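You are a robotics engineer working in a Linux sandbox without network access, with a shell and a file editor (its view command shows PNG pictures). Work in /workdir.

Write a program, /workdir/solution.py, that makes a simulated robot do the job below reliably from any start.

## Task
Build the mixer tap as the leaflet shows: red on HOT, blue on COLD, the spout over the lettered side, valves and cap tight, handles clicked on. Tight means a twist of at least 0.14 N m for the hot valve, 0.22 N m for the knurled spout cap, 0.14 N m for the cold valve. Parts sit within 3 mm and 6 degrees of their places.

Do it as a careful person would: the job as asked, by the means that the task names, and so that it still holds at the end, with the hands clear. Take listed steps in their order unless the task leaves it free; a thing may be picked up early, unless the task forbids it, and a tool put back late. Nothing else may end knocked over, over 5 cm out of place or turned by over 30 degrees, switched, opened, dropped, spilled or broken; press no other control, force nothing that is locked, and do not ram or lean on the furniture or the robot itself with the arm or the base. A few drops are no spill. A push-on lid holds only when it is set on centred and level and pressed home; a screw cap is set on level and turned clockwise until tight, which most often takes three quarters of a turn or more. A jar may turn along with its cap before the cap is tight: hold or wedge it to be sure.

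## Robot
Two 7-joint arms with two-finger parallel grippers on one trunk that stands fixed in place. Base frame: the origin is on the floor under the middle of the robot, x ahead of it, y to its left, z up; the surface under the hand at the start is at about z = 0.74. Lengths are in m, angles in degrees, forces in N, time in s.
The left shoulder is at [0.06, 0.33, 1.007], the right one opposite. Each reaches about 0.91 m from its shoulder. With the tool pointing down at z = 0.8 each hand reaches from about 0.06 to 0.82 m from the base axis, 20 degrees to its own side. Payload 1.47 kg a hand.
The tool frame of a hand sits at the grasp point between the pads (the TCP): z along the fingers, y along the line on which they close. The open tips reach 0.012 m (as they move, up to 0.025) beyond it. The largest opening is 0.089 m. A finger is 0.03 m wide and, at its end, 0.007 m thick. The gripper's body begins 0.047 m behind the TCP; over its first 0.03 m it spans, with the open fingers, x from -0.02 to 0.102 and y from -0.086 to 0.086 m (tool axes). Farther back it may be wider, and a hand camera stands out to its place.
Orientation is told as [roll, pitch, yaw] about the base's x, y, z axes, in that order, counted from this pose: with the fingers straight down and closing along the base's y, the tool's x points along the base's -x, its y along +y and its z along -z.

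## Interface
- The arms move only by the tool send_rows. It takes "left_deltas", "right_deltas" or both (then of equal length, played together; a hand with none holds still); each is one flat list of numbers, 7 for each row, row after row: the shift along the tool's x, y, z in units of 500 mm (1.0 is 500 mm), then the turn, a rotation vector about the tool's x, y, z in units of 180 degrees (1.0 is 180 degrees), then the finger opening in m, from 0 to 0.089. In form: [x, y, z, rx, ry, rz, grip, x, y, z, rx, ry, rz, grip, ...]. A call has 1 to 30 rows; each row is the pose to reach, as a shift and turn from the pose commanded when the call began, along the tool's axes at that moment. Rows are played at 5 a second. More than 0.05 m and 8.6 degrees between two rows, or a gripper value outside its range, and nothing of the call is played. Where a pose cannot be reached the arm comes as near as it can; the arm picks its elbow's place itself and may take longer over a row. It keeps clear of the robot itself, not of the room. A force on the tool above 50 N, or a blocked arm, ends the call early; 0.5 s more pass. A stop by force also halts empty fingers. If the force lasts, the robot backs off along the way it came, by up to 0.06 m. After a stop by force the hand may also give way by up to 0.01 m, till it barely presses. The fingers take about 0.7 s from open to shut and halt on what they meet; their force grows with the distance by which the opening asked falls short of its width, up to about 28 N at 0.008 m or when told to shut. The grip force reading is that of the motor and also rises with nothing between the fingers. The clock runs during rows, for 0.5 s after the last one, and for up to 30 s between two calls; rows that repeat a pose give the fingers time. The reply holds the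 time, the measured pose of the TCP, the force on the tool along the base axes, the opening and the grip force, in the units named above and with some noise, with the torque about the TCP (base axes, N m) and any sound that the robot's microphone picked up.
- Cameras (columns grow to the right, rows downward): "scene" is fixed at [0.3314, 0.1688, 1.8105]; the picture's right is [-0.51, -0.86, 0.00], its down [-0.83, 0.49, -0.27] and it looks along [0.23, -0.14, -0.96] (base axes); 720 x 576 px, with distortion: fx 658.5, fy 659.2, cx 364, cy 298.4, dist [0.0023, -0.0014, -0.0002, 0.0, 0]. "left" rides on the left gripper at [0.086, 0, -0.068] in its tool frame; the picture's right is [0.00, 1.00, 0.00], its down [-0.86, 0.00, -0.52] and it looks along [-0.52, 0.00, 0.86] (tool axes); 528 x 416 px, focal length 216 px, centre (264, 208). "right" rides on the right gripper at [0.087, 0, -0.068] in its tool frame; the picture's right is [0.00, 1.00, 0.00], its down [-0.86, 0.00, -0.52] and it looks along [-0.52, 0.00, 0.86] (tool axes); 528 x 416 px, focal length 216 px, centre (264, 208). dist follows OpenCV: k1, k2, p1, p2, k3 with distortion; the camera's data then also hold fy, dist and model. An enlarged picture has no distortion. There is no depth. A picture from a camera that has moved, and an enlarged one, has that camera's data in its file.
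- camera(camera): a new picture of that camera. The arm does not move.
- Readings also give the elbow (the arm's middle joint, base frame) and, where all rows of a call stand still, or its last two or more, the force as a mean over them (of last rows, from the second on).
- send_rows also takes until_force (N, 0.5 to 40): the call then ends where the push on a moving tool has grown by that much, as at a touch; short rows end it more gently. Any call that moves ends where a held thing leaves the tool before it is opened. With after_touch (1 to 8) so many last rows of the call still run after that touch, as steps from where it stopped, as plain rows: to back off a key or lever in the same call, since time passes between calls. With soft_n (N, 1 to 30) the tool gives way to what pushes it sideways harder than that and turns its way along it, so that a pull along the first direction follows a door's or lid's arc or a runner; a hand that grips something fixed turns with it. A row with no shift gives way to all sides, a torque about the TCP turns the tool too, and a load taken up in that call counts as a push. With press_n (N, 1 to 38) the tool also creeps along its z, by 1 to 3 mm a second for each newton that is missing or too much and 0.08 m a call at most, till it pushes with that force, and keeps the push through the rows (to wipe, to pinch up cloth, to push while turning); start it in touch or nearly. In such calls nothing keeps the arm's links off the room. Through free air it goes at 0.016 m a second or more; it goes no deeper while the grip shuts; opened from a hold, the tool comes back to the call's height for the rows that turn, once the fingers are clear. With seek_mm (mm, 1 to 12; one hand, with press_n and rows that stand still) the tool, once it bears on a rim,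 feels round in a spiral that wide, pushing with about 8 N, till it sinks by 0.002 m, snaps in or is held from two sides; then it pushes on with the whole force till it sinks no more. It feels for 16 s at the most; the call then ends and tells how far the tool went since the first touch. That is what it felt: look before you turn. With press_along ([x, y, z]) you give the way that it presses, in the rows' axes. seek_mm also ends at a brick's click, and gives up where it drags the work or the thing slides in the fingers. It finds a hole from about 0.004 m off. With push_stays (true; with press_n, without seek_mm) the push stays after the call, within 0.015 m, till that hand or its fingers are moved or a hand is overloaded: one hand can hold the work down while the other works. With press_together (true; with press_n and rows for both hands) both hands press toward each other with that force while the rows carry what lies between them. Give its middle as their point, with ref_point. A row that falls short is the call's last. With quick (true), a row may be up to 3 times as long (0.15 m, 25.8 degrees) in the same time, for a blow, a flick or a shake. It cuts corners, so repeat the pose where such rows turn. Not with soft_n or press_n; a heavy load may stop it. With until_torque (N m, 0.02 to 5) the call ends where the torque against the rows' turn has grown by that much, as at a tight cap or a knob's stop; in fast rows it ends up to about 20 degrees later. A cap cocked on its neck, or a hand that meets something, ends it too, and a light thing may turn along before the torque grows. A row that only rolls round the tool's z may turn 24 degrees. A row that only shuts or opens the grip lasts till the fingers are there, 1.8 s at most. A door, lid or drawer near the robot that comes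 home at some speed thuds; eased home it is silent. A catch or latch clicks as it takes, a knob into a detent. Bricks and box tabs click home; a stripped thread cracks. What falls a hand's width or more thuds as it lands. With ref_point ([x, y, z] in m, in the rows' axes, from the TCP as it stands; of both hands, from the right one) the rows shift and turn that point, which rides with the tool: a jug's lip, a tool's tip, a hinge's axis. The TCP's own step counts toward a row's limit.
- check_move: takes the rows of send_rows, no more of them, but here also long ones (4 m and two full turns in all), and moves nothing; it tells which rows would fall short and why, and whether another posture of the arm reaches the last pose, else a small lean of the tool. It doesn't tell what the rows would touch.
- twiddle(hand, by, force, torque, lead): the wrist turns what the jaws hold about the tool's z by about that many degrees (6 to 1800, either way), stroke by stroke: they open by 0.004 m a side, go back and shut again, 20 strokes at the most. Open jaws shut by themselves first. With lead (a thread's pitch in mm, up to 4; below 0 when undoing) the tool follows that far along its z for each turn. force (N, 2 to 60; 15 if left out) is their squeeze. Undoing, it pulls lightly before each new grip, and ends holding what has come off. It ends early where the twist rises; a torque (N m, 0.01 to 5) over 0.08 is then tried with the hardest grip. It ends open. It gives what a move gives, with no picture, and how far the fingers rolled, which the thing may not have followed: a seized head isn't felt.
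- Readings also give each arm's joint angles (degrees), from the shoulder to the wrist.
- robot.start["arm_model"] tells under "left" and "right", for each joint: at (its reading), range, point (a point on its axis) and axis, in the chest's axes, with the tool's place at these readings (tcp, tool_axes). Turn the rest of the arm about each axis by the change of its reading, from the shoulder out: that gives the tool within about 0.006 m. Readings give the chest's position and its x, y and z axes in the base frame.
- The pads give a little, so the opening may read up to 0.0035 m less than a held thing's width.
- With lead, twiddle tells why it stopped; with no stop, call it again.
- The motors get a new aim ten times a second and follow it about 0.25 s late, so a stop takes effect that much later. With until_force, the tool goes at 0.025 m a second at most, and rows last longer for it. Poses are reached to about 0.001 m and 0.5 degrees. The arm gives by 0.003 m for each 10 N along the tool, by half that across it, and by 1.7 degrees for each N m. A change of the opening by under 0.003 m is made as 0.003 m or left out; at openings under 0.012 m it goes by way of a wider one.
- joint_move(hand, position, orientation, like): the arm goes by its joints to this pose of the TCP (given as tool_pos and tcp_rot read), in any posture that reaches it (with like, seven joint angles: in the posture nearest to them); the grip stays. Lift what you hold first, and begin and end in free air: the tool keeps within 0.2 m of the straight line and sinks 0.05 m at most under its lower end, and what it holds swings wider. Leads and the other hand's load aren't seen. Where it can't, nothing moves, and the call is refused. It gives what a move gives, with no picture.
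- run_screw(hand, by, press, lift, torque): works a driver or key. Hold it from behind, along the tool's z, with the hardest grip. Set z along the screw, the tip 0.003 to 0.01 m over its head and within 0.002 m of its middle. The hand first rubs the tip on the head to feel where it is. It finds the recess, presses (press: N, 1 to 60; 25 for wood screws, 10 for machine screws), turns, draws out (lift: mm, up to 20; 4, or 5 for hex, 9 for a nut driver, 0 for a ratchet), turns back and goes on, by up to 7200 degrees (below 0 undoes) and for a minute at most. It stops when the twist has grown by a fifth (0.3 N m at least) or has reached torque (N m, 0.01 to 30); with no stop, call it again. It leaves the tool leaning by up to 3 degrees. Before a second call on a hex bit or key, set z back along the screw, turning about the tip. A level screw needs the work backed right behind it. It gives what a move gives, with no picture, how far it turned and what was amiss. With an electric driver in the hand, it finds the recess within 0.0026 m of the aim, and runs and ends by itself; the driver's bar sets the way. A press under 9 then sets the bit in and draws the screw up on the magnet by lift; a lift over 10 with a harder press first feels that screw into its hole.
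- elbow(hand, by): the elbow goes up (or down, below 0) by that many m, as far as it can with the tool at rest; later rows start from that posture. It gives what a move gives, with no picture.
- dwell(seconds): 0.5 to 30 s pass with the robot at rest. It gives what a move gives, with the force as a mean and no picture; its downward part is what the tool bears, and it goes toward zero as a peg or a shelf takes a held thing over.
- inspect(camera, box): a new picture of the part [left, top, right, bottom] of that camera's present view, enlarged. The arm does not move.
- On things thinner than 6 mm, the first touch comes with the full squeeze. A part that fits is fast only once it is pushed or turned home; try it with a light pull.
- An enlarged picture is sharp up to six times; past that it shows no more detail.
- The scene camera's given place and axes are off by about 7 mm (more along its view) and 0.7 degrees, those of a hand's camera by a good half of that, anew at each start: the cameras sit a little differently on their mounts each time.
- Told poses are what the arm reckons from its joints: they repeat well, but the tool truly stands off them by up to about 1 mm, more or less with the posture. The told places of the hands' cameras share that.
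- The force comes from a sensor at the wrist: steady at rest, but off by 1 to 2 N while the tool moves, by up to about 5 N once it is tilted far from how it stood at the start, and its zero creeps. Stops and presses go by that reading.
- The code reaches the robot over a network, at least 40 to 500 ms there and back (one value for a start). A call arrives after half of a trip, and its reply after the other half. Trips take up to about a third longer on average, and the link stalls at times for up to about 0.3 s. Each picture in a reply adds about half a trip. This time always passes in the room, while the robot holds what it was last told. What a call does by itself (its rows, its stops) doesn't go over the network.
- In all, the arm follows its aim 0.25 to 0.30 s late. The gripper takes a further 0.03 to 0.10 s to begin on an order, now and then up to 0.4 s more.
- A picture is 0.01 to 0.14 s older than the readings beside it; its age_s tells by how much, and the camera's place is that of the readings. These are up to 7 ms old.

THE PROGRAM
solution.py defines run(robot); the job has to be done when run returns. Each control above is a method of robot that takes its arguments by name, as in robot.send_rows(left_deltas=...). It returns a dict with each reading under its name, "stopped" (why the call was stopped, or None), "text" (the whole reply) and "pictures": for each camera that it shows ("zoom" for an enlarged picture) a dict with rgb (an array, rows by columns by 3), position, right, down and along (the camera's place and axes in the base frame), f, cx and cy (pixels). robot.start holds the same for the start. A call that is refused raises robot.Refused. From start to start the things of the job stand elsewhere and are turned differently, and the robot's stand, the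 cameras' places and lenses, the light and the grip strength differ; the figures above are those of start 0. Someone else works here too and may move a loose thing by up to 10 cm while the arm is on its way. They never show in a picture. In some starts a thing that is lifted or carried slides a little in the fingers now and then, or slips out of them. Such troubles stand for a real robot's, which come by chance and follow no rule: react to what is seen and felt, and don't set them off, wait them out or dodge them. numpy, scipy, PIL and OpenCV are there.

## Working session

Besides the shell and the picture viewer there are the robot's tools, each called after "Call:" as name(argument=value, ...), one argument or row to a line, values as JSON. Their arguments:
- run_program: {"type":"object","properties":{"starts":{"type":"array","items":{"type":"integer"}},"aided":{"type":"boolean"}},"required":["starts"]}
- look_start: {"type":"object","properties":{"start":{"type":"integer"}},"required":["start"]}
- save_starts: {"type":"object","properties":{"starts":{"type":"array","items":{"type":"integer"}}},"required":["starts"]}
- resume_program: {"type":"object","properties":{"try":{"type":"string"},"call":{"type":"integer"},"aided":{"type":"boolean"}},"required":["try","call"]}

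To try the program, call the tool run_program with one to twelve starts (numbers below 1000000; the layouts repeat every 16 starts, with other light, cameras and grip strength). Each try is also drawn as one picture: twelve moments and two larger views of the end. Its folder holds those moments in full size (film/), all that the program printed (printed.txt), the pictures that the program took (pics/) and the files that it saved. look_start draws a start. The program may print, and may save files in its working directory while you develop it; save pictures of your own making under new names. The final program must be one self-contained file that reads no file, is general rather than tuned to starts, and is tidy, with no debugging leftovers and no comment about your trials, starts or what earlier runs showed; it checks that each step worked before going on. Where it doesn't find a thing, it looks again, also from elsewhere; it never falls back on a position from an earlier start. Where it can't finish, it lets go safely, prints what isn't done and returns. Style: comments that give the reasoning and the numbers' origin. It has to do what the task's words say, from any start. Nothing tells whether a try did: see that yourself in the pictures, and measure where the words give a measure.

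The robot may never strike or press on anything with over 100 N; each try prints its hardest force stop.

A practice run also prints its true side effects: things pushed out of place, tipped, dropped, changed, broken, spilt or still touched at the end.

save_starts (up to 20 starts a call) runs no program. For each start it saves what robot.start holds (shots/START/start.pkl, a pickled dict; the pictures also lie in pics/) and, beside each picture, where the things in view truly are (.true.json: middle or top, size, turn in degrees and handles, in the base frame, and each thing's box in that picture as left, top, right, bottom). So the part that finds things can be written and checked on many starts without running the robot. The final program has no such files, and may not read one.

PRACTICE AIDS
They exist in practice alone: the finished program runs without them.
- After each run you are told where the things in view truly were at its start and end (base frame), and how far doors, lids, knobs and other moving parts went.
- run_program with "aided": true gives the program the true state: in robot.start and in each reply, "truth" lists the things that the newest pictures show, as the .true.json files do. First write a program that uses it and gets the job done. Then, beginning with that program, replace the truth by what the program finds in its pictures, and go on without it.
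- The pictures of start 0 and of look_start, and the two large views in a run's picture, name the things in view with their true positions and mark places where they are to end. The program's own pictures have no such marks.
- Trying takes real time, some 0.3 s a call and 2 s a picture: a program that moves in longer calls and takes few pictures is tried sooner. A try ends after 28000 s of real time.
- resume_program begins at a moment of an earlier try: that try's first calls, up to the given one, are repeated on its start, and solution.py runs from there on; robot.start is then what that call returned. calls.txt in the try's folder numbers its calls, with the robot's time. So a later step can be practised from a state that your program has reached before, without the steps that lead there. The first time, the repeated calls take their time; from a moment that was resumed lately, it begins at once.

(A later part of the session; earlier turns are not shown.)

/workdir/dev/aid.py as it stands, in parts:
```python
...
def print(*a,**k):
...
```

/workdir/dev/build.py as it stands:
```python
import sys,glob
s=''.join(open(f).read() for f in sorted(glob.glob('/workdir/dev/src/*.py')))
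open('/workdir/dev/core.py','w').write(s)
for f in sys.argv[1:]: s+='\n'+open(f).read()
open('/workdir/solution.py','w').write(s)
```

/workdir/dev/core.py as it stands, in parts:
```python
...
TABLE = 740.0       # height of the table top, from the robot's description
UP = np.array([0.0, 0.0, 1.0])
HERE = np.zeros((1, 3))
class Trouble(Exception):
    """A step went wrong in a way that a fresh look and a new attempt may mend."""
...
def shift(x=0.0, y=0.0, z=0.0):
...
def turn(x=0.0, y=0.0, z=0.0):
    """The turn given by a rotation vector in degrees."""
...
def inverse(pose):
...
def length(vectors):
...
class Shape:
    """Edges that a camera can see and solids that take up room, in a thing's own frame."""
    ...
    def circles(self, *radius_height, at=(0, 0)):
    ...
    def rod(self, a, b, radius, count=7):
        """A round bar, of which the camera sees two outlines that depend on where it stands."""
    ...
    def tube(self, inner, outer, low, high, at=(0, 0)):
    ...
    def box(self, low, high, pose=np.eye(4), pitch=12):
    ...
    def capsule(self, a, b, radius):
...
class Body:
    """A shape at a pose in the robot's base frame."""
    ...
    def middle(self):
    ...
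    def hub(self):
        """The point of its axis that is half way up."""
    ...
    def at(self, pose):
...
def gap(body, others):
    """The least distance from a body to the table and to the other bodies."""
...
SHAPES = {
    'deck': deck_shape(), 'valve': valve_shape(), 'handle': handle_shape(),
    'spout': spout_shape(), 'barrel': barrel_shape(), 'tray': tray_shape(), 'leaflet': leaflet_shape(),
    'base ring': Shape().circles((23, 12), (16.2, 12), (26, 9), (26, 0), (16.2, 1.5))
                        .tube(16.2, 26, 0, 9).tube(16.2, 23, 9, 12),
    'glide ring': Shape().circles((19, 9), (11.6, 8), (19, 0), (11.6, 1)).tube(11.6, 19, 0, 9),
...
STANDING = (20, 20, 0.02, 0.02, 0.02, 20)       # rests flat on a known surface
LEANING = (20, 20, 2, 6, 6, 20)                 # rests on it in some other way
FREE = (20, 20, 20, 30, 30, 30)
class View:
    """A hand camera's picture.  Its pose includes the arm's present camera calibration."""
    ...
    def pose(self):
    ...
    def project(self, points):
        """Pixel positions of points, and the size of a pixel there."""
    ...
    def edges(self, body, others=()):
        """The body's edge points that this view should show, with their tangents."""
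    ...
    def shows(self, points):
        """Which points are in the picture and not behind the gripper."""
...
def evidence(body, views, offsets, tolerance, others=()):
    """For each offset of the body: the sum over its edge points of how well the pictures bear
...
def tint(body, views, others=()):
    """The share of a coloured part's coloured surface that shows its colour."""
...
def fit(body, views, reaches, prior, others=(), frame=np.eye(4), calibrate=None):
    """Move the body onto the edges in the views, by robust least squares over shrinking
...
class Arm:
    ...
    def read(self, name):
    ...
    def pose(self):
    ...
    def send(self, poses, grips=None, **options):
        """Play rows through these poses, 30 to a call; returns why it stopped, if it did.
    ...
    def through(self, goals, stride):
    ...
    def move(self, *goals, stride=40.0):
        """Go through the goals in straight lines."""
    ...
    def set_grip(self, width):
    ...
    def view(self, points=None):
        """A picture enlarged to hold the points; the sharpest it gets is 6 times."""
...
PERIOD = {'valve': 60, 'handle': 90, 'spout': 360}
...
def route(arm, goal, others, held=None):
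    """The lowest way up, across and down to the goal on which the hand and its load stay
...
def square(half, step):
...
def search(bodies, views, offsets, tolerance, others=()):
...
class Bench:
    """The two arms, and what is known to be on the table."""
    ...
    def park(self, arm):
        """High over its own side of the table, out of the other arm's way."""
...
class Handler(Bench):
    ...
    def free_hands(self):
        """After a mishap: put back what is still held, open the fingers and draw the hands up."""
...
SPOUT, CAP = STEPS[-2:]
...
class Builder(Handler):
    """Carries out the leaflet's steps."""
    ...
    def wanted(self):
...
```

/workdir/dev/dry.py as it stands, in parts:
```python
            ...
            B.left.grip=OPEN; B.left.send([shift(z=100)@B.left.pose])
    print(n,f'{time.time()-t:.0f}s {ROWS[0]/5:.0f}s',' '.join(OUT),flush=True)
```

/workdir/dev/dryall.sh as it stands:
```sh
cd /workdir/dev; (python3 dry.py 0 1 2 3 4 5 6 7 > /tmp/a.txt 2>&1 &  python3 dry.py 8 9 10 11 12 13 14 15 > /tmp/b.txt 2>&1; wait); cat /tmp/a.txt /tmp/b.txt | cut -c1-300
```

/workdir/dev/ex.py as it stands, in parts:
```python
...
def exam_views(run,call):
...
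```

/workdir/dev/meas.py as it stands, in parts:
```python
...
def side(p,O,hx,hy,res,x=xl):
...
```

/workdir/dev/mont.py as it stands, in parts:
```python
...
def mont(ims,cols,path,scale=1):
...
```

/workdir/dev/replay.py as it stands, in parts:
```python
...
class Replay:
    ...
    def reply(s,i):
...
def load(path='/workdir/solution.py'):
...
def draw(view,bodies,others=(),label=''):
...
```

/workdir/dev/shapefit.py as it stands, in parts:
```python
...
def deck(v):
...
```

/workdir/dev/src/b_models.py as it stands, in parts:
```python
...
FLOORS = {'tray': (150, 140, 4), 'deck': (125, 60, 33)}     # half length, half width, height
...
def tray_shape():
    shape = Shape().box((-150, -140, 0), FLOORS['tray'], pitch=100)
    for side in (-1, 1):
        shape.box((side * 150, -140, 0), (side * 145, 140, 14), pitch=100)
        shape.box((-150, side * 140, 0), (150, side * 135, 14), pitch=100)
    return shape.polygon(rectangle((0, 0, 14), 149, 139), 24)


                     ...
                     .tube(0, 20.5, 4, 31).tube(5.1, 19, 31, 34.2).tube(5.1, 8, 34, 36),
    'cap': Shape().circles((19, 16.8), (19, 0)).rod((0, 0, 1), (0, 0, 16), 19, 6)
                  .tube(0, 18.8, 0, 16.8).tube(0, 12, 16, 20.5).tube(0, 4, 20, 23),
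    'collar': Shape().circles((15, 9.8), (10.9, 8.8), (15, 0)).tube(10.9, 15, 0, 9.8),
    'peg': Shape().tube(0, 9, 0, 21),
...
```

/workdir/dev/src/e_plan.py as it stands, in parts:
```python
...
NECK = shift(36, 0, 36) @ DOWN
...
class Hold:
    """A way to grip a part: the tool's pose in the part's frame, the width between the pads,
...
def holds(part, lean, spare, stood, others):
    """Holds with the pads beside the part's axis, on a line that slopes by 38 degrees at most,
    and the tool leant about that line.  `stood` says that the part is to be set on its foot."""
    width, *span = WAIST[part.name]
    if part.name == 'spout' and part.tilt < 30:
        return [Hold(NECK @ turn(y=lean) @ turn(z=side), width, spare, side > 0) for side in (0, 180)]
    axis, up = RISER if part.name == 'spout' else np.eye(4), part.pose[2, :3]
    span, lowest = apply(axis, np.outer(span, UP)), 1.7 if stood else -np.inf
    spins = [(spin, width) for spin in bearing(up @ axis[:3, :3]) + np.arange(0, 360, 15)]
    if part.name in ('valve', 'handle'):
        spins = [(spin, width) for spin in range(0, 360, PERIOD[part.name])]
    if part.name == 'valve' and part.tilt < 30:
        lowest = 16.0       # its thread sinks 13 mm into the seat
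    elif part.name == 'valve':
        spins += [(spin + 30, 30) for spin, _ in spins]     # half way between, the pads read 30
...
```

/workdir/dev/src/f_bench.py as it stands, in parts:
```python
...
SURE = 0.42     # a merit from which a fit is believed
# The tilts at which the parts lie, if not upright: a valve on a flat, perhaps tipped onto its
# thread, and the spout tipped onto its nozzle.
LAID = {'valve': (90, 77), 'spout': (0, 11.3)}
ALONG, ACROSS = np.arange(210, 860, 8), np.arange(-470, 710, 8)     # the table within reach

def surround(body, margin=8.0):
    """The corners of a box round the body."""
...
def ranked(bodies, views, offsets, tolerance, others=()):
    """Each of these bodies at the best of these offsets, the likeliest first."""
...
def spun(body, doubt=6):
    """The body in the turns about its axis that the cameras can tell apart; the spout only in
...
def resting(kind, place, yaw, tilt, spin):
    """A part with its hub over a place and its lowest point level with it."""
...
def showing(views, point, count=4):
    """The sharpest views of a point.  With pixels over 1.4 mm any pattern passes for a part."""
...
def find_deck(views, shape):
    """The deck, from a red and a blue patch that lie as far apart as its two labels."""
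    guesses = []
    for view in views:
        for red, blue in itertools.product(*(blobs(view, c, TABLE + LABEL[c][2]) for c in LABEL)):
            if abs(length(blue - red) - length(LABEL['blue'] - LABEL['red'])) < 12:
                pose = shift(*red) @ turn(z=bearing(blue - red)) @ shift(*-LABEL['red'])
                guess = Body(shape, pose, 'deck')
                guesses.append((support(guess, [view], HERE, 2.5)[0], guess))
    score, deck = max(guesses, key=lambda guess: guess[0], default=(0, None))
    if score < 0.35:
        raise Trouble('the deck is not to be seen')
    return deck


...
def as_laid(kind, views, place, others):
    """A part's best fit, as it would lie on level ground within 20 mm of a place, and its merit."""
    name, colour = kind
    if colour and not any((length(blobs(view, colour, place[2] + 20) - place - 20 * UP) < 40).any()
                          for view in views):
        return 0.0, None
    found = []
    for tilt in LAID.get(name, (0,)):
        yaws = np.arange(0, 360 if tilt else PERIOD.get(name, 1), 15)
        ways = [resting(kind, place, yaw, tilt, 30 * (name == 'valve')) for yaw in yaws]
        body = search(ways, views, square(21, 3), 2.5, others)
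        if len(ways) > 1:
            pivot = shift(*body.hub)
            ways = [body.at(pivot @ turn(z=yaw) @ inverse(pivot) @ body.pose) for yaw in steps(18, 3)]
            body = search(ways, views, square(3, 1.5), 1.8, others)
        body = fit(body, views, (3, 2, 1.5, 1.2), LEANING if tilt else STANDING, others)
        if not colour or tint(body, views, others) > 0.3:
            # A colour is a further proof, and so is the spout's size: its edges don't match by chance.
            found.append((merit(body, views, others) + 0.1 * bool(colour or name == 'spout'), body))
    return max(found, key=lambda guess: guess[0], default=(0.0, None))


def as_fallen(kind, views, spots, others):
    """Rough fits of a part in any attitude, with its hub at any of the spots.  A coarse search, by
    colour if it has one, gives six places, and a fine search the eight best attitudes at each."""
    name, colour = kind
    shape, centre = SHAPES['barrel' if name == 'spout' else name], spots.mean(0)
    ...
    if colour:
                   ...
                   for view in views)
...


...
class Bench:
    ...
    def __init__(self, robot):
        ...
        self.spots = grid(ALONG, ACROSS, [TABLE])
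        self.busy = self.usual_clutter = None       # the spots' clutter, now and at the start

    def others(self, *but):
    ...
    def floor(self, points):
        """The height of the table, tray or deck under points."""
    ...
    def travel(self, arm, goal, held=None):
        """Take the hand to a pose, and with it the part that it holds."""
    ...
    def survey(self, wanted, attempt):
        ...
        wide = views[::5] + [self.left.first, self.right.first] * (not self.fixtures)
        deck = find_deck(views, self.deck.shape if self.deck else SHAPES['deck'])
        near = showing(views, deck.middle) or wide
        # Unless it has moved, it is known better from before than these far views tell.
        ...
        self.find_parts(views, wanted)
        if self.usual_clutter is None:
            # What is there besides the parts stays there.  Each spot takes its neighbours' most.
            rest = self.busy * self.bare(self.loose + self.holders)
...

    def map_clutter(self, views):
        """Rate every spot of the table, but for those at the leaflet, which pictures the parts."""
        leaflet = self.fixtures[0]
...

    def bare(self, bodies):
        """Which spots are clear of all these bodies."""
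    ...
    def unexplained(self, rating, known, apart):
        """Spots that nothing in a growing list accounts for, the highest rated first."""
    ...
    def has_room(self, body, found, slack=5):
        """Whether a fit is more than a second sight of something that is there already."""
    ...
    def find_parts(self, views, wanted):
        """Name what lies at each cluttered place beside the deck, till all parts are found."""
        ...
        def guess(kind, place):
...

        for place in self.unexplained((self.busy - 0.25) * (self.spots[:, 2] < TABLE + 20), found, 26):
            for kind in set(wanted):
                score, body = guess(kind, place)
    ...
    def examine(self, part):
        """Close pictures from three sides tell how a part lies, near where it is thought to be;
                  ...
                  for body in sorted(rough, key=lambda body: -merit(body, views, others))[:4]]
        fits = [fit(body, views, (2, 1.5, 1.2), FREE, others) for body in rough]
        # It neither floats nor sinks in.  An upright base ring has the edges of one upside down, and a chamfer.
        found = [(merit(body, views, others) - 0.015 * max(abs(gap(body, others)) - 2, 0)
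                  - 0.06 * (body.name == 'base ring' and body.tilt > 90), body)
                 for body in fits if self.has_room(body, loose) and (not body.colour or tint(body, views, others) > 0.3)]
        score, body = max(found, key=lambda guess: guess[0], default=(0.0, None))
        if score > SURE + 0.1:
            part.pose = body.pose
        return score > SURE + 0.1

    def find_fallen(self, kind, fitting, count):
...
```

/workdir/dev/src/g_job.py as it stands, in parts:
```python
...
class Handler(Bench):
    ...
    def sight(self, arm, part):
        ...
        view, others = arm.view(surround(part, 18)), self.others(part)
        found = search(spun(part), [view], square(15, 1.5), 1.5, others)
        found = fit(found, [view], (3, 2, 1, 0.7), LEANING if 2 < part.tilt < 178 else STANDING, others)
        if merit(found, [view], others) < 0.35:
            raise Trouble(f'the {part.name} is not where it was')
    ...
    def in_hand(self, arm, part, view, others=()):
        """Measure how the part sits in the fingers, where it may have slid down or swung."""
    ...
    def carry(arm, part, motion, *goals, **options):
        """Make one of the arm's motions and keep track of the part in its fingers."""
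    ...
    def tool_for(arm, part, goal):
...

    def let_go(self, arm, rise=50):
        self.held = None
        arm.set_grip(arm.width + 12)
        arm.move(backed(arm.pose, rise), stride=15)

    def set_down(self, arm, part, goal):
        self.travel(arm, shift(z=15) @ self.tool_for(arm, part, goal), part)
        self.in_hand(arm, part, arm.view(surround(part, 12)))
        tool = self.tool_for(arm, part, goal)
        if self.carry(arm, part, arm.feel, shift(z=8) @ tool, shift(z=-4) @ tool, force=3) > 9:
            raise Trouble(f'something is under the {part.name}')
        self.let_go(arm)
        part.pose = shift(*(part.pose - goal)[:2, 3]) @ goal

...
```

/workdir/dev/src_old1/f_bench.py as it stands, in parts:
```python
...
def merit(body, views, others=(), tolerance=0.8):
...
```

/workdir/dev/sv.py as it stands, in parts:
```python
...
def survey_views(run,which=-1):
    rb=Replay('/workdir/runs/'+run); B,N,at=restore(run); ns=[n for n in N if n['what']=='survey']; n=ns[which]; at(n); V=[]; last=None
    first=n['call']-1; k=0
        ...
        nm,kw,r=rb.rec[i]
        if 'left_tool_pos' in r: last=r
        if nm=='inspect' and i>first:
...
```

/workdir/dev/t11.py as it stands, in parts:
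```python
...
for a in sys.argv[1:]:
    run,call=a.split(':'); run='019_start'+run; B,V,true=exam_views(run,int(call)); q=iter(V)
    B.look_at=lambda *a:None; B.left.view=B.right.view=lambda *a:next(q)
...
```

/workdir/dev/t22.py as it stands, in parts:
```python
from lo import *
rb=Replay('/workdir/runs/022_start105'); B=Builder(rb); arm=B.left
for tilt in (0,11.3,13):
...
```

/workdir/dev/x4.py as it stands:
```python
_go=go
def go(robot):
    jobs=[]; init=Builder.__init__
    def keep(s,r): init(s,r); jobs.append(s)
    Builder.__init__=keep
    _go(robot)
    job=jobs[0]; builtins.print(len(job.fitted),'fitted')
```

```bash
cd /workdir/dev; python3 - <<'E'
import re
def sub(f,a,b):
    s=open(f'src/{f}').read(); assert s.count(a)==1,(f,a,s.count(a)); open(f'src/{f}','w').write(s.replace(a,b))
# lying spout among the usual attitudes
sub('f_bench.py','''# The tilts at which the parts lie, if not upright: a valve on a flat, perhaps tipped onto its
# thread, and the spout tipped onto its nozzle.
LAID = {'valve': (90, 77), 'spout': (0, 11.3)}
''','''# The tilts and spins at which the parts lie, if not upright: a valve on a flat, perhaps tipped
# onto its thread, and the spout on its peg, tipped onto its nozzle, or fallen on either side.
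LAID = {'valve': ((90, 30), (77, 30)), 'spout': ((0, 0), (11.3, 0), (90, 86), (90, -86))}
''')
sub('f_bench.py','''    for tilt in LAID.get(name, (0,)):
        yaws = np.arange(0, 360 if tilt else PERIOD.get(name, 1), 15)
        ways = [resting(kind, place, yaw, tilt, 30 * (name == 'valve')) for yaw in yaws]
''','''    for tilt, spin in LAID.get(name, ((0, 0),)):
        yaws = np.arange(0, 360 if tilt else PERIOD.get(name, 1), 15)
        ways = [resting(kind, place, yaw, tilt, spin) for yaw in yaws]
''')
sub('f_bench.py','''            # A colour is a further proof, and so is the spout's size: its edges don't match by chance.
''','''            # A colour is a further proof.  So is the spout's neck, for its barrel is like other parts.
''')
# usual clutter
sub('f_bench.py','''        self.busy = self.usual_clutter = None       # the spots' clutter, now and at the start
''','''        self.busy = self.usual_clutter = np.zeros(len(self.spots))      # now, and without the parts
''')
sub('f_bench.py','''        if self.usual_clutter is None:
''','''        if len(self.loose) == len(wanted) and not self.usual_clutter.any():
''')
sub('f_bench.py','''        for place in self.unexplained((self.busy - 0.25) * (self.spots[:, 2] < TABLE + 20), found, 26):
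''','''        rating = self.busy - np.maximum(self.usual_clutter + 0.1, 0.25)
        for place in self.unexplained(rating * (self.spots[:, 2] < TABLE + 20), found, 26):
''')
# deck fallback
sub('f_bench.py','''    """The deck, from a red and a blue patch that lie as far apart as its two labels."""
''','''    """The deck or None, from a red and a blue patch that lie as far apart as its two labels."""
''')
sub('f_bench.py','''    if score < 0.35:
        raise Trouble('the deck is not to be seen')
    return deck
''','''    return deck if score > 0.35 else None
''')
sub('f_bench.py','''        deck = find_deck(views, self.deck.shape if self.deck else SHAPES['deck'])
''','''        deck = find_deck(views, self.deck.shape if self.deck else SHAPES['deck']) or self.deck
        if not deck:
            raise Trouble('the deck is not to be seen')
''')
E
cd ..; python3 dev/build.py; cd dev; cat > t23.py <<'E'
# t23.py RUN:call ... : find_parts again on the views of a recorded survey (usual clutter from the first one)
from sv import *
import time
for a in sys.argv[1:]:
    run,call=a.split(':'); run=run if '_' in run else '022_start'+run
    B,V,ns=survey_views(run,0)
    # the first survey holds the calibration views too: take the 30 pictures that come first
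    rb=Replay('/workdir/runs/'+run); V=[]; last=None
    for i,(nm,kw,r) in enumerate(rb.rec):
        if 'left_tool_pos' in r: last=r
        if nm=='inspect' and len(V)<30:
            B.left.reply=B.right.reply=last; V.append(View(rb.reply(i)['pictures']['zoom'],getattr(B,kw['camera'])))
    B.map_clutter(V); rest=B.busy*B.bare(B.loose+B.holders); usual=cv2.dilate(rest.reshape(len(ALONG),-1),np.ones((3,3))).ravel()
    for c in call.split(','):
        k=[n['call'] for n in ns].index(int(c)); B,V,_=survey_views(run,k); B.usual_clutter=usual; t=time.time()
        B.map_clutter(V); B.find_parts(V,B.wanted())
        print(run,c,[(b.name[:5],b.middle.round().astype(int).tolist(),round(b.tilt),round(merit(b,showing(V,b.hub) or V[:1],[B.deck]),2)) for b in B.loose],f'{time.time()-t:.0f}s',flush=True)
E
(python3 t23.py 100:702,801 105:601,776 107:914,964 > /tmp/a.txt 2>&1 & python3 t23.py 110:694,762,931 102:838 103:977 > /tmp/b.txt 2>&1; wait); cat /tmp/a.txt /tmp/b.txt | sed 's/np.float64//g' | cut -c1-250
```

```text
022_start100 702 [('cap', [724, 597, 755], 0, (0.75)), ('spout', [524, 90, 755], 90, (0.54))] 34s
022_start100 801 [('cap', [724, 597, 756], 0, (0.76)), ('spout', [524, 89, 756], 90, (0.6))] 22s
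022_start105 601 [('cap', [678, 596, 755], 0, (0.74)), ('spout', [425, 108, 755], 90, (0.61))] 51s
022_start105 776 [('cap', [675, 597, 756], 0, (0.69)), ('spout', [425, 112, 755], 90, (0.4))] 41s
022_start107 914 [('cap', [674, 595, 755], 0, (0.64)), ('spout', [504, -3, 755], 94, (0.4))] 77s
022_start107 964 [('cap', [675, 595, 755], 0, (0.65)), ('spout', [508, 0, 757], 97, (0.35))] 22s
022_start110 694 [('spout', [419, -56, 752], 90, (0.54)), ('cap', [665, 463, 755], 0, (0.62))] 20s
022_start110 762 [('cap', [664, 464, 755], 0, (0.71)), ('spout', [420, -57, 755], 90, (0.48))] 18s
022_start110 931 [('spout', [210, 177, 755], 90, (0.0))] 45s
022_start102 838 [('cap', [666, 601, 756], 0, (0.75)), ('spout', [458, 169, 755], 88, (0.49))] 85s
022_start103 977 [('cap', [676, 597, 756], 0, (0.79)), ('spout', [626, -137, 759], 90, (0.48))] 14s
```

```bash
cd /workdir/dev; cat > t24.py <<'E'
from ex import *
def shape(rn,dx=0,dz=0,rb=19):
    s=Shape().circles((19, 45), (13, 45), (11.5, 43.5), (19, 0)).rod((0, 0, 0), (0, 0, 45), rb, 10).tube(11.5, min(rb,19), 0, 44.5)
    neck = [(x, 0, z) for x, z in ((24, 24), (36, 24), (72+dx, 58+dz), (110, 58+dz), (116, 50), (116, 38))]
    for a, b in zip(neck, neck[1:]):
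        s.capsule(a, b, rn)
        if length(np.subtract(a, b)) > 11: s.rod(a, b, rn, int(length(np.subtract(a, b)) / 4))
    s.circles((10.4, 21.5), (10.4, 35.6), at=(116, 0)).tube(0, 10.4, 21.5, 35.6, (116, 0))
    return s.rod((116, 0, 21), (116, 0, 36), 10.4, 4)
cases=[exam_views('022_start'+r,c) for r,c in (('110',708),('105',813),('102',854),('103',992),('105',1011),('107',1606))]
for args in ((8.9,),(8.4,),(8,),(7.5,),(7,),(8,2),(8,-2),(8,0,1.5),(8,0,-1.5)):
    S=shape(*args); out=[]
    for B,V,p in cases:
        b=fit(Body(S,p.pose,'spout'),V,(2,1.5,1.2),FREE); out.append(f'{merit(b,V):.2f}/{gap(b,[]):.1f}')
    print(args,*out,flush=True)
E
python3 t24.py; grep -E "^DROP cap|^examine.* cap|^cap" ../runs/022_start102/log.txt | cut -c1-130 | head -20
```

```text
(8.9,) 0.53/-1.3 0.61/0.5 0.59/-0.4 0.64/3.7 0.64/-0.6 0.60/-0.5
(8.4,) 0.51/-1.2 0.62/0.2 0.58/-0.5 0.61/3.5 0.65/-0.5 0.60/-0.5
(8,) 0.50/-1.4 0.60/0.2 0.55/-0.7 0.60/3.3 0.64/-0.5 0.58/-0.4
(7.5,) 0.49/-1.8 0.58/0.3 0.56/-0.5 0.59/3.7 0.63/-0.4 0.57/-0.2
(7,) 0.49/-1.8 0.57/0.5 0.57/-0.4 0.59/3.7 0.63/-0.5 0.57/-0.1
(8, 2) 0.50/-1.4 0.59/0.3 0.56/-0.5 0.60/3.6 0.63/-0.5 0.58/-0.4
(8, -2) 0.50/-1.5 0.60/0.3 0.56/-0.5 0.60/3.6 0.64/-0.5 0.58/-0.4
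(8, 0, 1.5) 0.48/-1.6 0.58/0.4 0.56/-0.5 0.59/3.7 0.64/-0.4 0.58/-0.4
(8, 0, -1.5) 0.51/-1.4 0.57/0.2 0.57/-0.5 0.61/3.7 0.63/-0.4 0.58/-0.4
DROP cap at [677.0, 490.0, 892.0]
cap on the post: forced drop.
examine #1028 cap [678.0, 465.0, 755.0] True [678.0, 464.0, 749.0] 180 [0.72, 0.72, 0.73] 11s
examine #1046 cap [411.0, -101.0, 759.0] False  90 [0.43, 0.44, 0.44] 7s
cap on the post: the cap has rolled away.
examine #1095 cap [402.0, -110.0, 752.0] False  0 [0.33, 0.33, 0.33] 7s
examine #1101 cap [698.0, -110.0, 756.0] False  0 [0.24, 0.27, 0.27] 9s
examine #1109 cap [704.0, 198.0, 752.0] False  0 [0.35, 0.35, 0.36] 13s
examine #1115 cap [778.0, 706.0, 752.0] False  0 [0.16, 0.16, 0.17] 9s
examine #1122 cap [770.0, 282.0, 784.0] True [733.0, 282.0, 808.0] 3 [0.65, 0.7, 0.71] 13s
cap on the post: no way to grip the cap.
examine #1174 cap [402.0, -110.0, 752.0] False  0 [0.32, 0.33, 0.33] 8s
examine #1180 cap [698.0, -110.0, 756.0] False  0 [0.21, 0.23, 0.4] 8s
examine #1188 cap [704.0, 198.0, 752.0] False  0 [0.36, 0.36, 0.38] 10s
examine #1194 cap [602.0, 186.0, 752.0] False  0 [0.36, 0.37, 0.4] 13s
examine #1201 cap [378.0, -70.0, 752.0] False  0 [0.36, 0.36, 0.36] 9s
examine #1207 cap [378.0, -150.0, 752.0] False  0 [0.3, 0.3, 0.3] 8s
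examine #1215 cap [426.0, -150.0, 752.0] False  0 [0.31, 0.31, 0.33] 8s
cap on the post: the cap is not to be seen.
examine #1297 cap [402.0, -102.0, 752.0] False  0 [0.32, 0.32, 0.32] 9s
```

```bash
cd /workdir/dev; cat > t25.py <<'E'
from ex import *
ims=[]
for run,c,p in (('022_start102',1046,(404,-103,759)),('022_start102',1095,(404,-103,759))):
    B,V,part=exam_views(run,c); p=np.array(p,float)
    ways=[resting(('cap',None),p*(1,1,0)+TABLE*UP,yaw,90,0) for yaw in range(0,360,10)]
    b=search(ways,V,square(6,1.5),1.5); b=fit(b,V,(2,1.5,1.2),FREE); print(b.middle.round(),round(b.tilt),[round(merit(b,[v]),2) for v in V],round(merit(b,V),2))
    for v in V:
        (u,w),s=v.project(p); im=draw(v,[b],[],3); u,w=int(np.clip(u*3,250,528*3-250)),int(np.clip(w*3,200,416*3-200)); ims.append(im[w-200:w+200,u-250:u+250])
mont(ims,3,'/workdir/pics/a.png')
E
python3 t25.py
```

```text
[ 404. -103.  758.] 91 [np.float64(0.51), np.float64(0.54), np.float64(0.5)] 0.52
[409. -99. 758.] 90 [np.float64(0.5), np.float64(0.5), np.float64(0.5)] 0.5
```

View /workdir/pics/a.png

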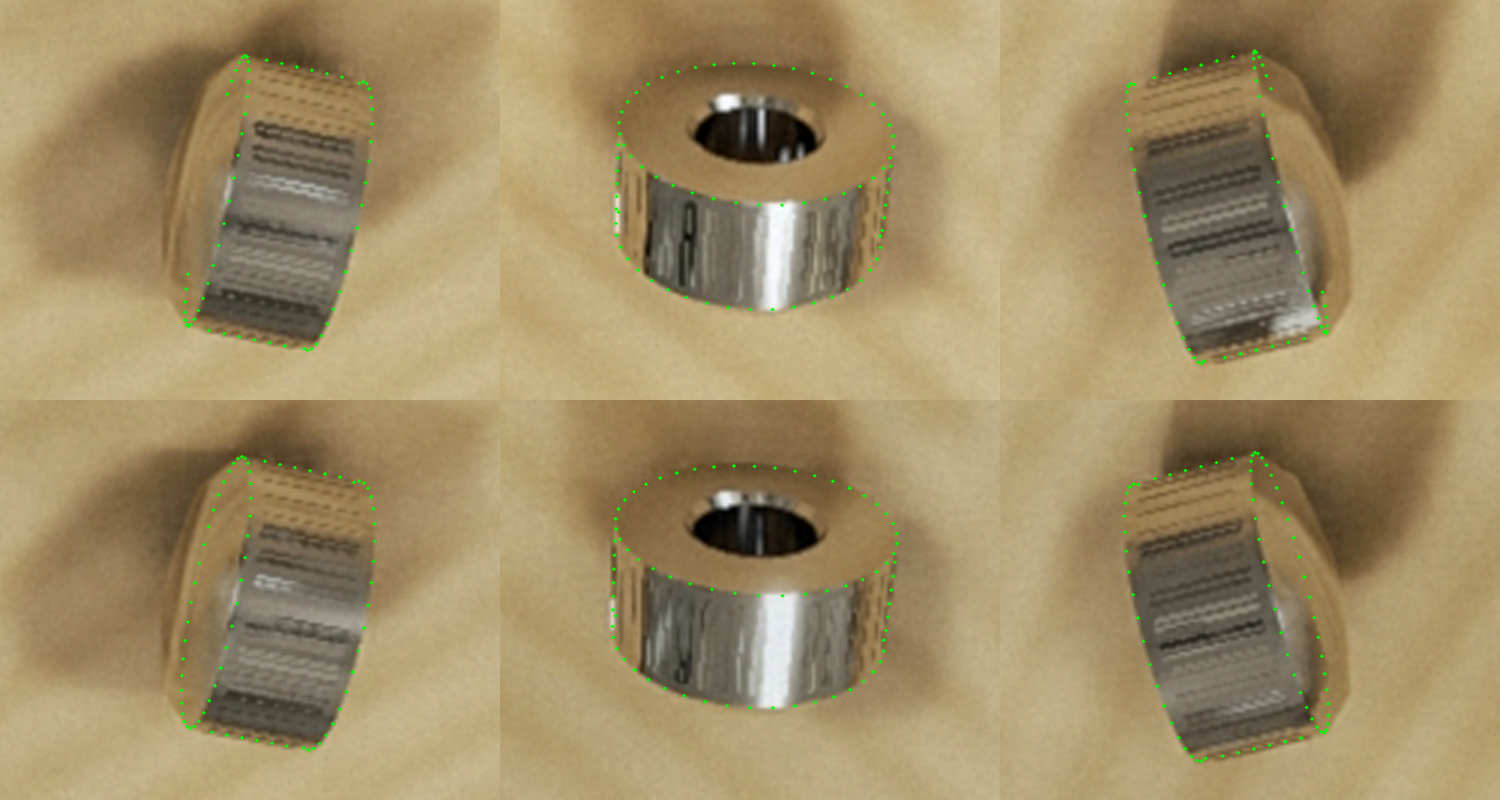

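```bash
cd /workdir/dev; python3 - <<'E'
def sub(f,a,b):
    s=open(f'src/{f}').read(); assert s.count(a)==1,(f,a,s.count(a)); open(f'src/{f}','w').write(s.replace(a,b))
sub('b_models.py','''    'cap': Shape().circles((19, 16.8), (19, 0)).rod((0, 0, 1), (0, 0, 16), 19, 6)
                  .tube(0, 18.8, 0, 16.8).tube(0, 12, 16, 20.5).tube(0, 4, 20, 23),
''','''    'cap': Shape().circles((19, 16.8), (19, 0), (8.6, 0)).rod((0, 0, 1), (0, 0, 16), 19, 6)
                  .tube(0, 18.8, 0, 16.8).tube(0, 12, 16, 20.5).tube(0, 4, 20, 23),
''')
sub('b_models.py','''    shape = Shape().box((-150, -140, 0), FLOORS['tray'], pitch=100)
''','''    """Its floor reaches into the table, so that distances tell how deep a thing has sunk."""
    shape = Shape().box((-150, -140, -14), FLOORS['tray'], pitch=100)
''')
sub('f_bench.py','''        fits = [fit(body, views, (2, 1.5, 1.2), FREE, others) for body in rough]
        # It neither floats nor sinks in.  An upright base ring has the edges of one upside down, and a chamfer.
        found = [(merit(body, views, others) - 0.015 * max(abs(gap(body, others)) - 2, 0)
                  - 0.06 * (body.name == 'base ring' and body.tilt > 90), body)
                 for body in fits if self.has_room(body, loose) and (not body.colour or tint(body, views, others) > 0.3)]
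        score, body = max(found, key=lambda guess: guess[0], default=(0.0, None))
        if score > SURE + 0.1:
            part.pose = body.pose
        return score > SURE + 0.1
''','''        fits = [fit(body, views, (2, 1.5, 1.2), FREE, others) for body in rough]
        found = [(credit(body, views, others), body) for body in fits if self.has_room(body, loose)]
        score, body = max(found, key=lambda guess: guess[0], default=(0.0, None))
        if score > SURE + 0.1:
            part.pose = body.pose
        return score > SURE + 0.1
''')
sub('f_bench.py','''def as_fallen(kind, views, spots, others):
''','''def credit(body, views, others):
    """The merit of a free fit, allowing for what else speaks for it or against it."""
    shown, (_, whole, _) = evidence(body, views, HERE, 0.9, others)[1], evidence(body, views, HERE, 0.9)
    if shown < 0.4 * max(whole, len(body.shape.points)) or body.colour and tint(body, views, others) < 0.3:
        return 0.0
    # A part neither floats nor sinks in, and the leaflet is too steep to lie on.
    floats = abs(gap(body, [other for other in others if other.name != 'leaflet']))
    # An upright base ring has the edges of one upside down, and a chamfer besides.  Lying on their
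    # sides the spout and the cap mirror the table, which dims their outlines.
    allowance = {'base ring': -0.06 * (body.tilt > 90), 'spout': 0.05 * (60 < body.tilt < 120),
                 'cap': 0.05 * (60 < body.tilt < 120)}.get(body.name, 0)
    return merit(body, views, others) - 0.015 * max(floats - 2, 0) + allowance


def as_fallen(kind, views, spots, others):
''')
# sight: a lying spout keeps its height
sub('g_job.py','''        found = search(spun(part), [view], square(15, 1.5), 1.5, others)
        found = fit(found, [view], (3, 2, 1, 0.7), LEANING if 2 < part.tilt < 178 else STANDING, others)
        if merit''','''        for starts, prior in ((spun(part), LEANING if 2 < part.tilt < 178 else STANDING), ([part], STANDING)):
            found = fit(search(starts, [view], square(15, 1.5), 1.5, others), [view], (3, 2, 1, 0.7), prior, others)
            # One picture tells distance poorly.  If the fit has sunk into the floor, the old height holds.
            if gap(found, others) > min(gap(part, others), 0) - 2:
                break
        if merit''')
sub('g_job.py','''        self.travel(arm, shift(z=15) @ self.tool_for(arm, part, goal), part)
        self.in_hand(arm, part, arm.view(surround(part, 12)))
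        tool = self.tool_for(arm, part, goal)
        if self.carry(arm, part, arm.feel, shift(z=8) @ tool, shift(z=-4) @ tool, force=3) > 9:
            raise Trouble(f'something is under the {part.name}')
''','''        """The fast way ends 35 mm up, so that the hand stays off a part that slips out there."""
        self.travel(arm, shift(z=35) @ self.tool_for(arm, part, goal), part)
        self.in_hand(arm, part, arm.view(surround(part, 12)))
        tool = shift(z=-4) @ self.tool_for(arm, part, goal)
        # A light touch may be just one end of the part, so a firmer one has to bear it out.
        if (self.carry(arm, part, arm.feel, shift(z=20) @ tool, tool, force=3) > 8
                and self.carry(arm, part, arm.feel, tool, force=6) > 11):
            raise Trouble(f'something is under the {part.name}')
''')
sub('e_plan.py','''        return [Hold(NECK @ turn(y=lean) @ turn(z=side), width, spare, side > 0) for side in (0, 180)]
''','''        # Tipped, its barrel leans over the fingers' way, so they open by 6 mm more a side.
        return [Hold(NECK @ turn(y=lean) @ turn(z=side), width, spare + 6, side > 0) for side in (0, 180)]
''')
sub('g_job.py','''    def let_go(self, arm, rise=50):
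        self.held = None
        arm.set_grip(arm.width + 12)
''','''    def let_go(self, arm, rise=50, spare=6):
        self.held = None
        arm.set_grip(arm.width + 2 * spare)
''')
sub('g_job.py','''        self.let_go(arm)
        part.pose = shift(*(part.pose - goal)''','''        self.let_go(arm, spare=13 if part.name == 'spout' and part.tilt < 30 else 6)
        part.pose = shift(*(part.pose - goal)''')
E
cd ..; python3 dev/build.py; cd dev; cat > t26.py <<'E'
# t26.py RUN:call[:x,y,z] ... : examine again on recorded views, from the recorded place (or from the pose of the survey before)
from ex import *
import time
for a in sys.argv[1:]:
    run,call,*_=a.split(':'); run=run if '_' in run else '022_start'+run
    B,V,old=exam_views(run,int(call)); q=iter(V); N=pickle.load(open(f'/workdir/runs/{run}/notes.pkl','rb')); n=[n for n in N if n['what']=='examine' and n['call']==int(call)][0]
    B.look_at=lambda *a:None; B.left.view=B.right.view=lambda *a:next(q)
    part=old.at(old.pose) if not n['ok'] else Body(old.shape,shift(*(np.array(n['at'])-old.shape.middle)),*old.kind); t=time.time()
    ok=B.examine(part)
    print(a,old.name,n['ok'],'->',ok,part.middle.round() if ok else '',round(part.tilt),round(credit(part,V,B.others()),2),f'{time.time()-t:.0f}s',flush=True)
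E
(python3 t26.py 102:1028 102:1046 102:1095 102:1174 102:1122 102:1297 105:609 105:702 107:922 > /tmp/a.txt 2>&1 & python3 t26.py 110:857 110:708 107:1320 107:1474 96:724 103:819 > /tmp/b.txt 2>&1; wait); cat /tmp/a.txt /tmp/b.txt | cut -c1-200
```

```text
102:1028 cap True -> True [678. 464. 756.] 0 0.72 7s
102:1046 cap False -> False  90 0.36 7s
102:1095 cap False -> False  0 0.14 7s
102:1174 cap False -> False  0 0.15 7s
102:1122 cap True -> False  0 0.1 12s
102:1297 cap False -> False  0 0.21 7s
105:609 spout True -> True [ 961. -228.  813.] 91 0.78 53s
105:702 spout True -> False  0 0.02 63s
107:922 spout True -> False  0 -0.01 50s
110:857 spout False -> True [ 486. -141.  754.] 91 0.53 45s
110:708 spout True -> True [422. -56. 754.] 91 0.58 47s
107:1320 spout True -> False  0 0.0 55s
107:1474 spout True -> True [ 975. -213.  808.] 91 0.66 51s
96:724 spout True -> False  0 -0.06 57s
103:819 spout True -> True [ 970. -223.  811.] 90 0.77 49s
```

```bash
cd /workdir/dev; python3 ex.py 022_start105:609 022_start102:1095; python3 t25.py > /tmp/c.txt; cat /tmp/c.txt; python3 ex.py 022_start105:609 022_start102:1095 >/dev/null
```

```text
022_start105 [ 948. -234.  761.] 91 [np.float64(0.0), np.float64(0.0), np.float64(0.73)]
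022_start102 [ 402. -110.  752.] 0 [np.float64(0.09), np.float64(0.21), np.float64(0.12)]
[ 404. -103.  759.] 90 [np.float64(0.53), np.float64(0.51), np.float64(0.51)] 0.52
[ 404. -103.  759.] 89 [np.float64(0.54), np.float64(0.53), np.float64(0.51)] 0.53
```

View /workdir/pics/a.png

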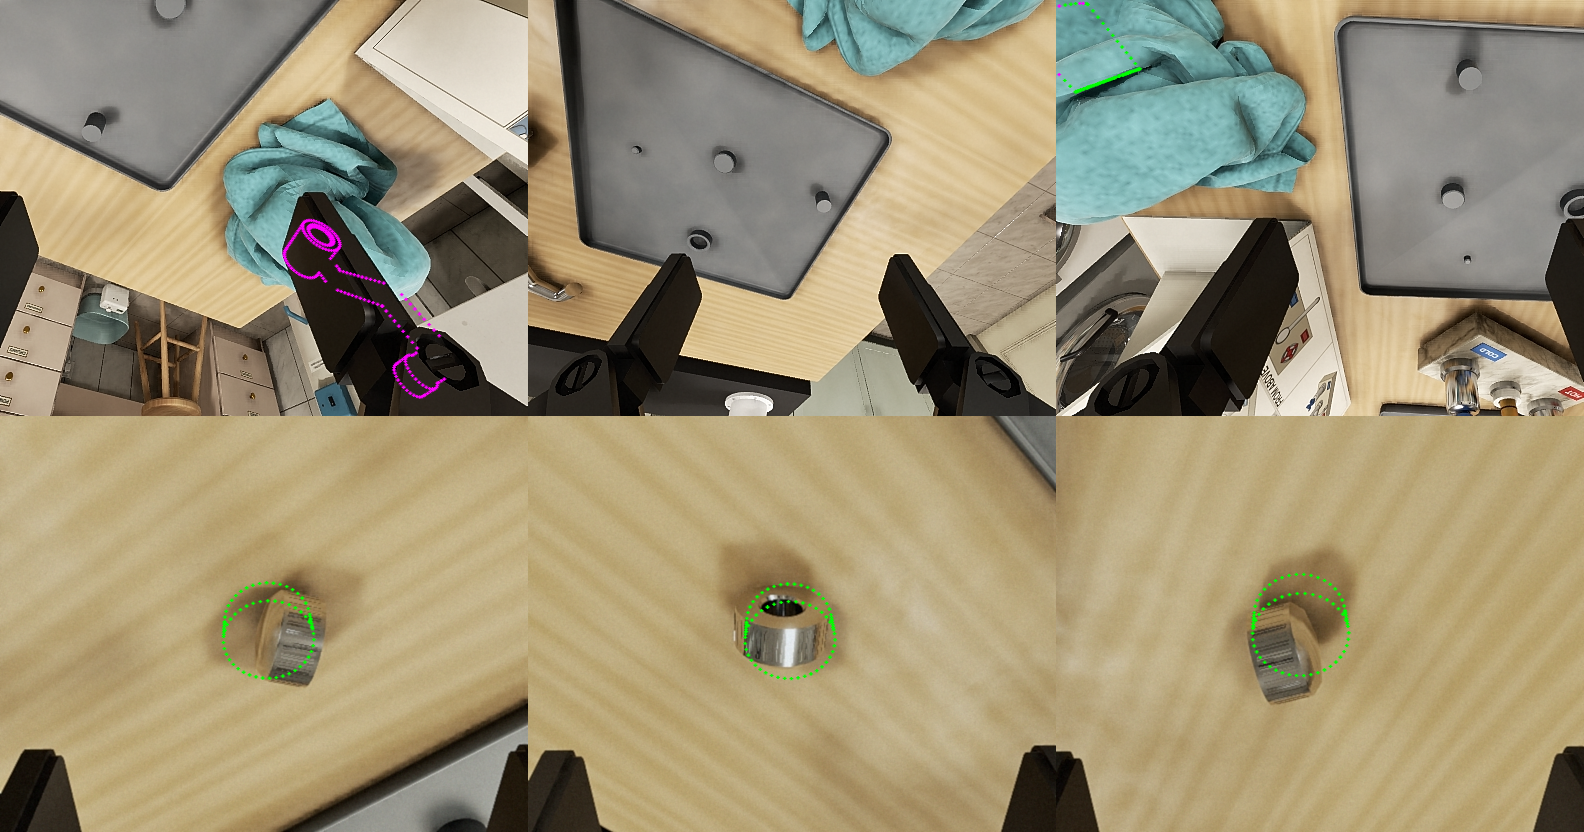

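```bash
cd /workdir/dev; python3 - <<'E'
def sub(f,a,b):
    s=open(f'src/{f}').read(); assert s.count(a)==1,(f,a,s.count(a)); open(f'src/{f}','w').write(s.replace(a,b))
sub('f_bench.py','''    shown, (_, whole, _) = evidence(body, views, HERE, 0.9, others)[1], evidence(body, views, HERE, 0.9)
    if shown < 0.4 * max(whole, len(body.shape.points)) or body.colour and tint(body, views, others) < 0.3:
        return 0.0
''','''    # A few edges in one picture match by chance, so two pictures have to show a fair share of it.
    shares = [view.shows(view.edges(body, others)[0]).sum() / len(view.edges(body)[0]) for view in views]
    if sorted(shares)[-2] < 0.3 or body.colour and tint(body, views, others) < 0.3:
        return 0.0
''')
sub('f_bench.py','''        fits = [fit(body, views, (2, 1.5, 1.2), FREE, others) for body in rough]
''','''        if part.name in ('cap', 'shroud'):
            # These roll on their sides, where their reflections mislead the coarse search.
            place = np.r_[part.hub[:2], self.floor(part.hub)]
            rough += ranked([resting(part.kind, place, yaw, 90, 0) for yaw in range(0, 360, 10)],
                            views, square(36, 2), 1.5, others)[:3]
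        fits = [fit(body, views, (2, 1.5, 1.2), FREE, others) for body in rough]
''')
E
cd ..; python3 dev/build.py; cd dev; (python3 t26.py 102:1028 102:1046 102:1095 102:1174 102:1122 102:1297 102:1109 102:1101 105:609  > /tmp/a.txt 2>&1 & python3 t26.py 107:1474  103:819 > /tmp/b.txt 2>&1; wait); cat /tmp/a.txt /tmp/b.txt | cut -c1-200
```

```text
102:1028 cap True -> True [678. 464. 756.] 0 0.72 10s
102:1046 cap False -> True [ 404. -103.  759.] 91 0.57 10s
102:1095 cap False -> True [ 404. -103.  759.] 90 0.58 10s
102:1174 cap False -> True [ 404. -103.  759.] 89 0.59 10s
102:1122 cap True -> True [733. 282. 808.] 3 0.6 15s
102:1297 cap False -> True [ 403. -103.  759.] 89 0.58 10s
102:1109 cap False -> False  0 0.0 14s
102:1101 cap False -> False  0 0.17 10s
105:609 spout True -> False  0 0.05 52s
107:1474 spout True -> False  0 0.08 49s
103:819 spout True -> False  0 0.06 49s
```

```bash
cd /workdir/dev; set -- $(cat cases.txt); A="$(echo $@ | cut -d' ' -f1-20)"; B="$(echo $@ | cut -d' ' -f21-)"; (python3 t11.py $A > /tmp/a.txt 2>&1 & python3 t11.py $B > /tmp/b.txt 2>&1; wait); cat /tmp/a.txt /tmp/b.txt | awk '/True/{t++} /False/{print} END{print t" true of "NR}'; cat /tmp/a.txt /tmp/b.txt | python3 -c "
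import sys,re
for l in sys.stdin:
    m=re.search(r'\[(.*)\] (\d+) (\d+)',l)
    if m and (max(abs(float(x)) for x in m[1].split())>1.5 or abs(int(m[2])-int(m[3]))>6): print(l,end='')
"
```

```text
68:1107 shroud False  0 169 0.2 19s
69:143 base ring False  0 17 0.12 19s
37 true of 39
```

```bash
cd /workdir/dev; cat > t27.py <<'E'
from ex import *
for a in sys.argv[1:]:
    run,call=a.split(':'); B,V,b=exam_views('019_start'+run,int(call)); o=B.others()
    print(a,b.middle.round(),[round(v.shows(v.edges(b,o)[0]).sum()/len(v.edges(b)[0]),2) for v in V],round(merit(b,V,o),2),round(credit(b,V,o),2),round(gap(b,o),1))
E
python3 t27.py $(cat cases.txt) | sed 's/np.float64//g' | awk '{print}' | sort -t']' -k3 | head -12; python3 t27.py 68:1107 69:143 | sed 's/np.float64//g'
```

```text
70:804 [445.  72. 761.] [(1.0), (1.0), (1.0)] 0.61 0.61 -0.0
64:802 [553.  79. 790.] [(1.0), (1.0), (1.0)] 0.61 0.61 -0.1
64:604 [335.  83. 760.] [(1.0), (1.0), (1.0)] 0.62 0.62 -0.3
68:574 [669. 206. 793.] [(0.94), (1.0), (1.0)] 0.62 0.62 -0.7
68:1107 [718. 117. 784.] [(0.14), (0.27), (0.21)] 0.63 0.0 -8.4
68:356 [713. 113. 817.] [(1.0), (1.0), (1.0)] 0.63 0.63 -0.6
66:612 [ 552. -184.  762.] [(1.0), (1.0), (1.0)] 0.64 0.64 -0.0
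67:539 [722. 188. 823.] [(1.0), (1.0), (1.0)] 0.65 0.63 3.4
69:508 [696. 252. 757.] [(0.95), (0.98), (0.97)] 0.65 0.65 -0.3
66:685 [688. 414. 760.] [(1.0), (1.0), (1.0)] 0.68 0.68 -0.6
64:688 [543. 172. 756.] [(0.97), (1.0), (1.0)] 0.69 0.69 -0.6
70:146 [650.  64. 762.] [(1.0), (1.0), (1.0)] 0.7 0.7 -0.3
68:1107 [718. 117. 784.] [(0.14), (0.27), (0.21)] 0.63 0.0 -8.4
69:143 [612. 275. 757.] [(1.0), (1.0), (1.0)] 0.72 0.72 -0.8
```

```bash
cd /workdir; sh dev/dryall.sh; cat > dev/x8.py <<'E'
# stress: only the parts of the post; the spout and the cap are each let fall once on their way
import random
DROP={SPOUT,CAP}; CUR=[None]
_travel=Bench.travel
def _trav(s,arm,goal,held=None):
    if held and CUR[0] in DROP and (arm is s.left or random.random()<.5):
        DROP.discard(CUR[0]); s.park(s.right if arm is s.left else s.left)
        rows=arm.through(route(arm,goal,s.others(held),held),40.); k=random.randint(2,max(2,min(len(rows),random.choice((5,8,40)))))
        before=inverse(arm.pose)@held.pose
        arm.send(rows[:k]+rows[k:k+3],[0.]*k+[arm.width+8]*len(rows[k:k+3]))
        held.pose=arm.pose@before
        arm.set_grip(arm.width+4); arm.move(shift(z=30)@arm.pose); arm.set_grip(0)
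        print(f'DROP {held.name} at',(rows[min(k,len(rows))-1]@before)[:3,3].round().tolist())
        raise Trouble('forced drop')
    return _travel(s,arm,goal,held)
Bench.travel=_trav
_inst0=Builder.install
def _inst1(s,step,*a,**k):
    if step.fitting!='post': return True
    CUR[0]=step; return _inst0(s,step,*a,**k)
Builder.install=_inst1
Builder.draw_deck=lambda s:None
_rec=Builder.recover
def _rec1(s,step,attempt):
    if attempt>3: s.free_hands(); raise Trouble('capped')
    return _rec(s,step,attempt)
Builder.recover=_rec1
E
python3 dev/build.py dev/aid.py dev/aid2.py dev/x4.py dev/x8.py
```

```text
0 11s 437s !ease-0.07 drawn0 |ba L8 |ba L10 |va L8 L5/45 L10 |va R3/15em L4/47 L10 |sh L10 |sh R9 L6 |ha L10 |ha R9 L6 |gl L10 |sp R3 L5/11 |ca L10
1 10s 399s drawn0 |ba L10 |ba L10 |va L10/15 R9/35 L8 |va L4/35 L10 |sh L10 |sh R10 L7 |ha L10 |ha L3 |gl L10 |sp R10 L6/11 |ca L10
2 11s 398s drawn0 |ba L10 |ba L10 |va L5/15n L4/35 L10 |va R10 L4/35 L10 |sh L10 |sh L3 |ha L10 |ha L6 |gl L10 |sp R5 L6/11 |ca L10
3 8s 399s drawn0 |ba L8 |ba L10 |va L10/15 L3/35 L10 |va R2/31n L10 |sh L10 |sh R8 L6 |ha L9 |ha L10 |gl L10 |sp R7 L6/11 |ca L10
4 13s 461s drawn39 |ba L7 |ba L10 |va L5/35 L6 |va R3/15em L7/47 L10 |sh L8 |sh R10 L10 |ha L5 |ha R9/12 L9 |gl L8 |sp R6/24 L6/11 |ca L10/24 L10
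5 9s 412s drawn0 |ba L10 |ba L10 |va L6 L4/35 L10 |va L8/45 L10 |sh L8 |sh R9 L10 |ha L8 |ha R10 L10 |gl L10 |sp R6 L4/11 |ca L10
6 8s 402s !ease-0.09 drawn0 |ba L10 |ba L10 |va L3n L3/35 L10 |va R8/35 L8 |sh L10 |sh R10 L7 |ha L9 |ha L3 |gl L10 |sp R10 L6/11 |ca L10
7 7s 425s drawn0 |ba L10 |ba L10 |va L9/15 R7/35 L7 |va L4/35 L10 |sh L4 |sh R10 L7 |ha L10 |ha L3 |gl L10 |sp R5 L6/11 |ca L10
8 10s 437s !ease-0.21 drawn0 |ba L8 |ba L10 |va L6n L3/45 L7 |va R5/15n L4/45 L10 |sh L10 |sh R8 L8 |ha L10 |ha R8 L8 |gl L10 |sp R3 L5/11 |ca L10
9 9s 391s drawn0 |ba L10 |ba L10 |va L2em L4/45 L10 |va R2/24n L9 |sh L10 |sh R10 L7 |ha L10 |ha L5 |gl L10 |sp R7 L6/11 |ca L10
10 9s 415s !ease-0.49 drawn0 |ba L8 |ba L8 |va L3/15em L6/56 L10 |va L4/24 L6 |sh L10 |sh R10 L7 |ha L10 |ha R10 L5 |gl L10 |sp R5 L6/11 |ca L10
11 8s 381s !ease-0.16 drawn0 |ba L8 |ba L10 |va L5/60 L7 |va R5/35 L9 |sh L4 |sh R10 L8 |ha L6 |ha L3 |gl L10 |sp R7 L6/11 |ca L10
12 7s 378s !ease-0.19 drawn0 |ba L8 |ba L10 |va L3/45 L10 |va R4/30 L7 |sh L8 |sh R9 L6 |ha L10 |ha L7 |gl L10 |sp R5 L6/11 |ca L10
13 10s 397s !ease-0.39 !ease-0.07 drawn0 |ba L8 |ba L10 |va L3/15em R7/38 L8 |va R3/31n L8 |sh L4 |sh R9 L8 |ha L10 |ha L7 |gl L10 |sp R9 L6/11 |ca L10
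14 9s 425s !ease-0.52 drawn39 |ba L6 |ba R10 L7 |va L5/24 L5 |va L5/24 L10 |sh L7 |sh R10 L8 |ha L4 |ha R9 L7 |gl L10 |sp R7 L5/11 |ca L10
15 9s 439s !ease-0.19 drawn0 |ba L8 |ba L9 |va L3/35 L10 |va R3/15em L4/33 L10 |sh L9/24 L8 |sh R9 L6 |ha L10 |ha R9 L6 |gl L10 |sp R3 L5/11 |ca L10
```

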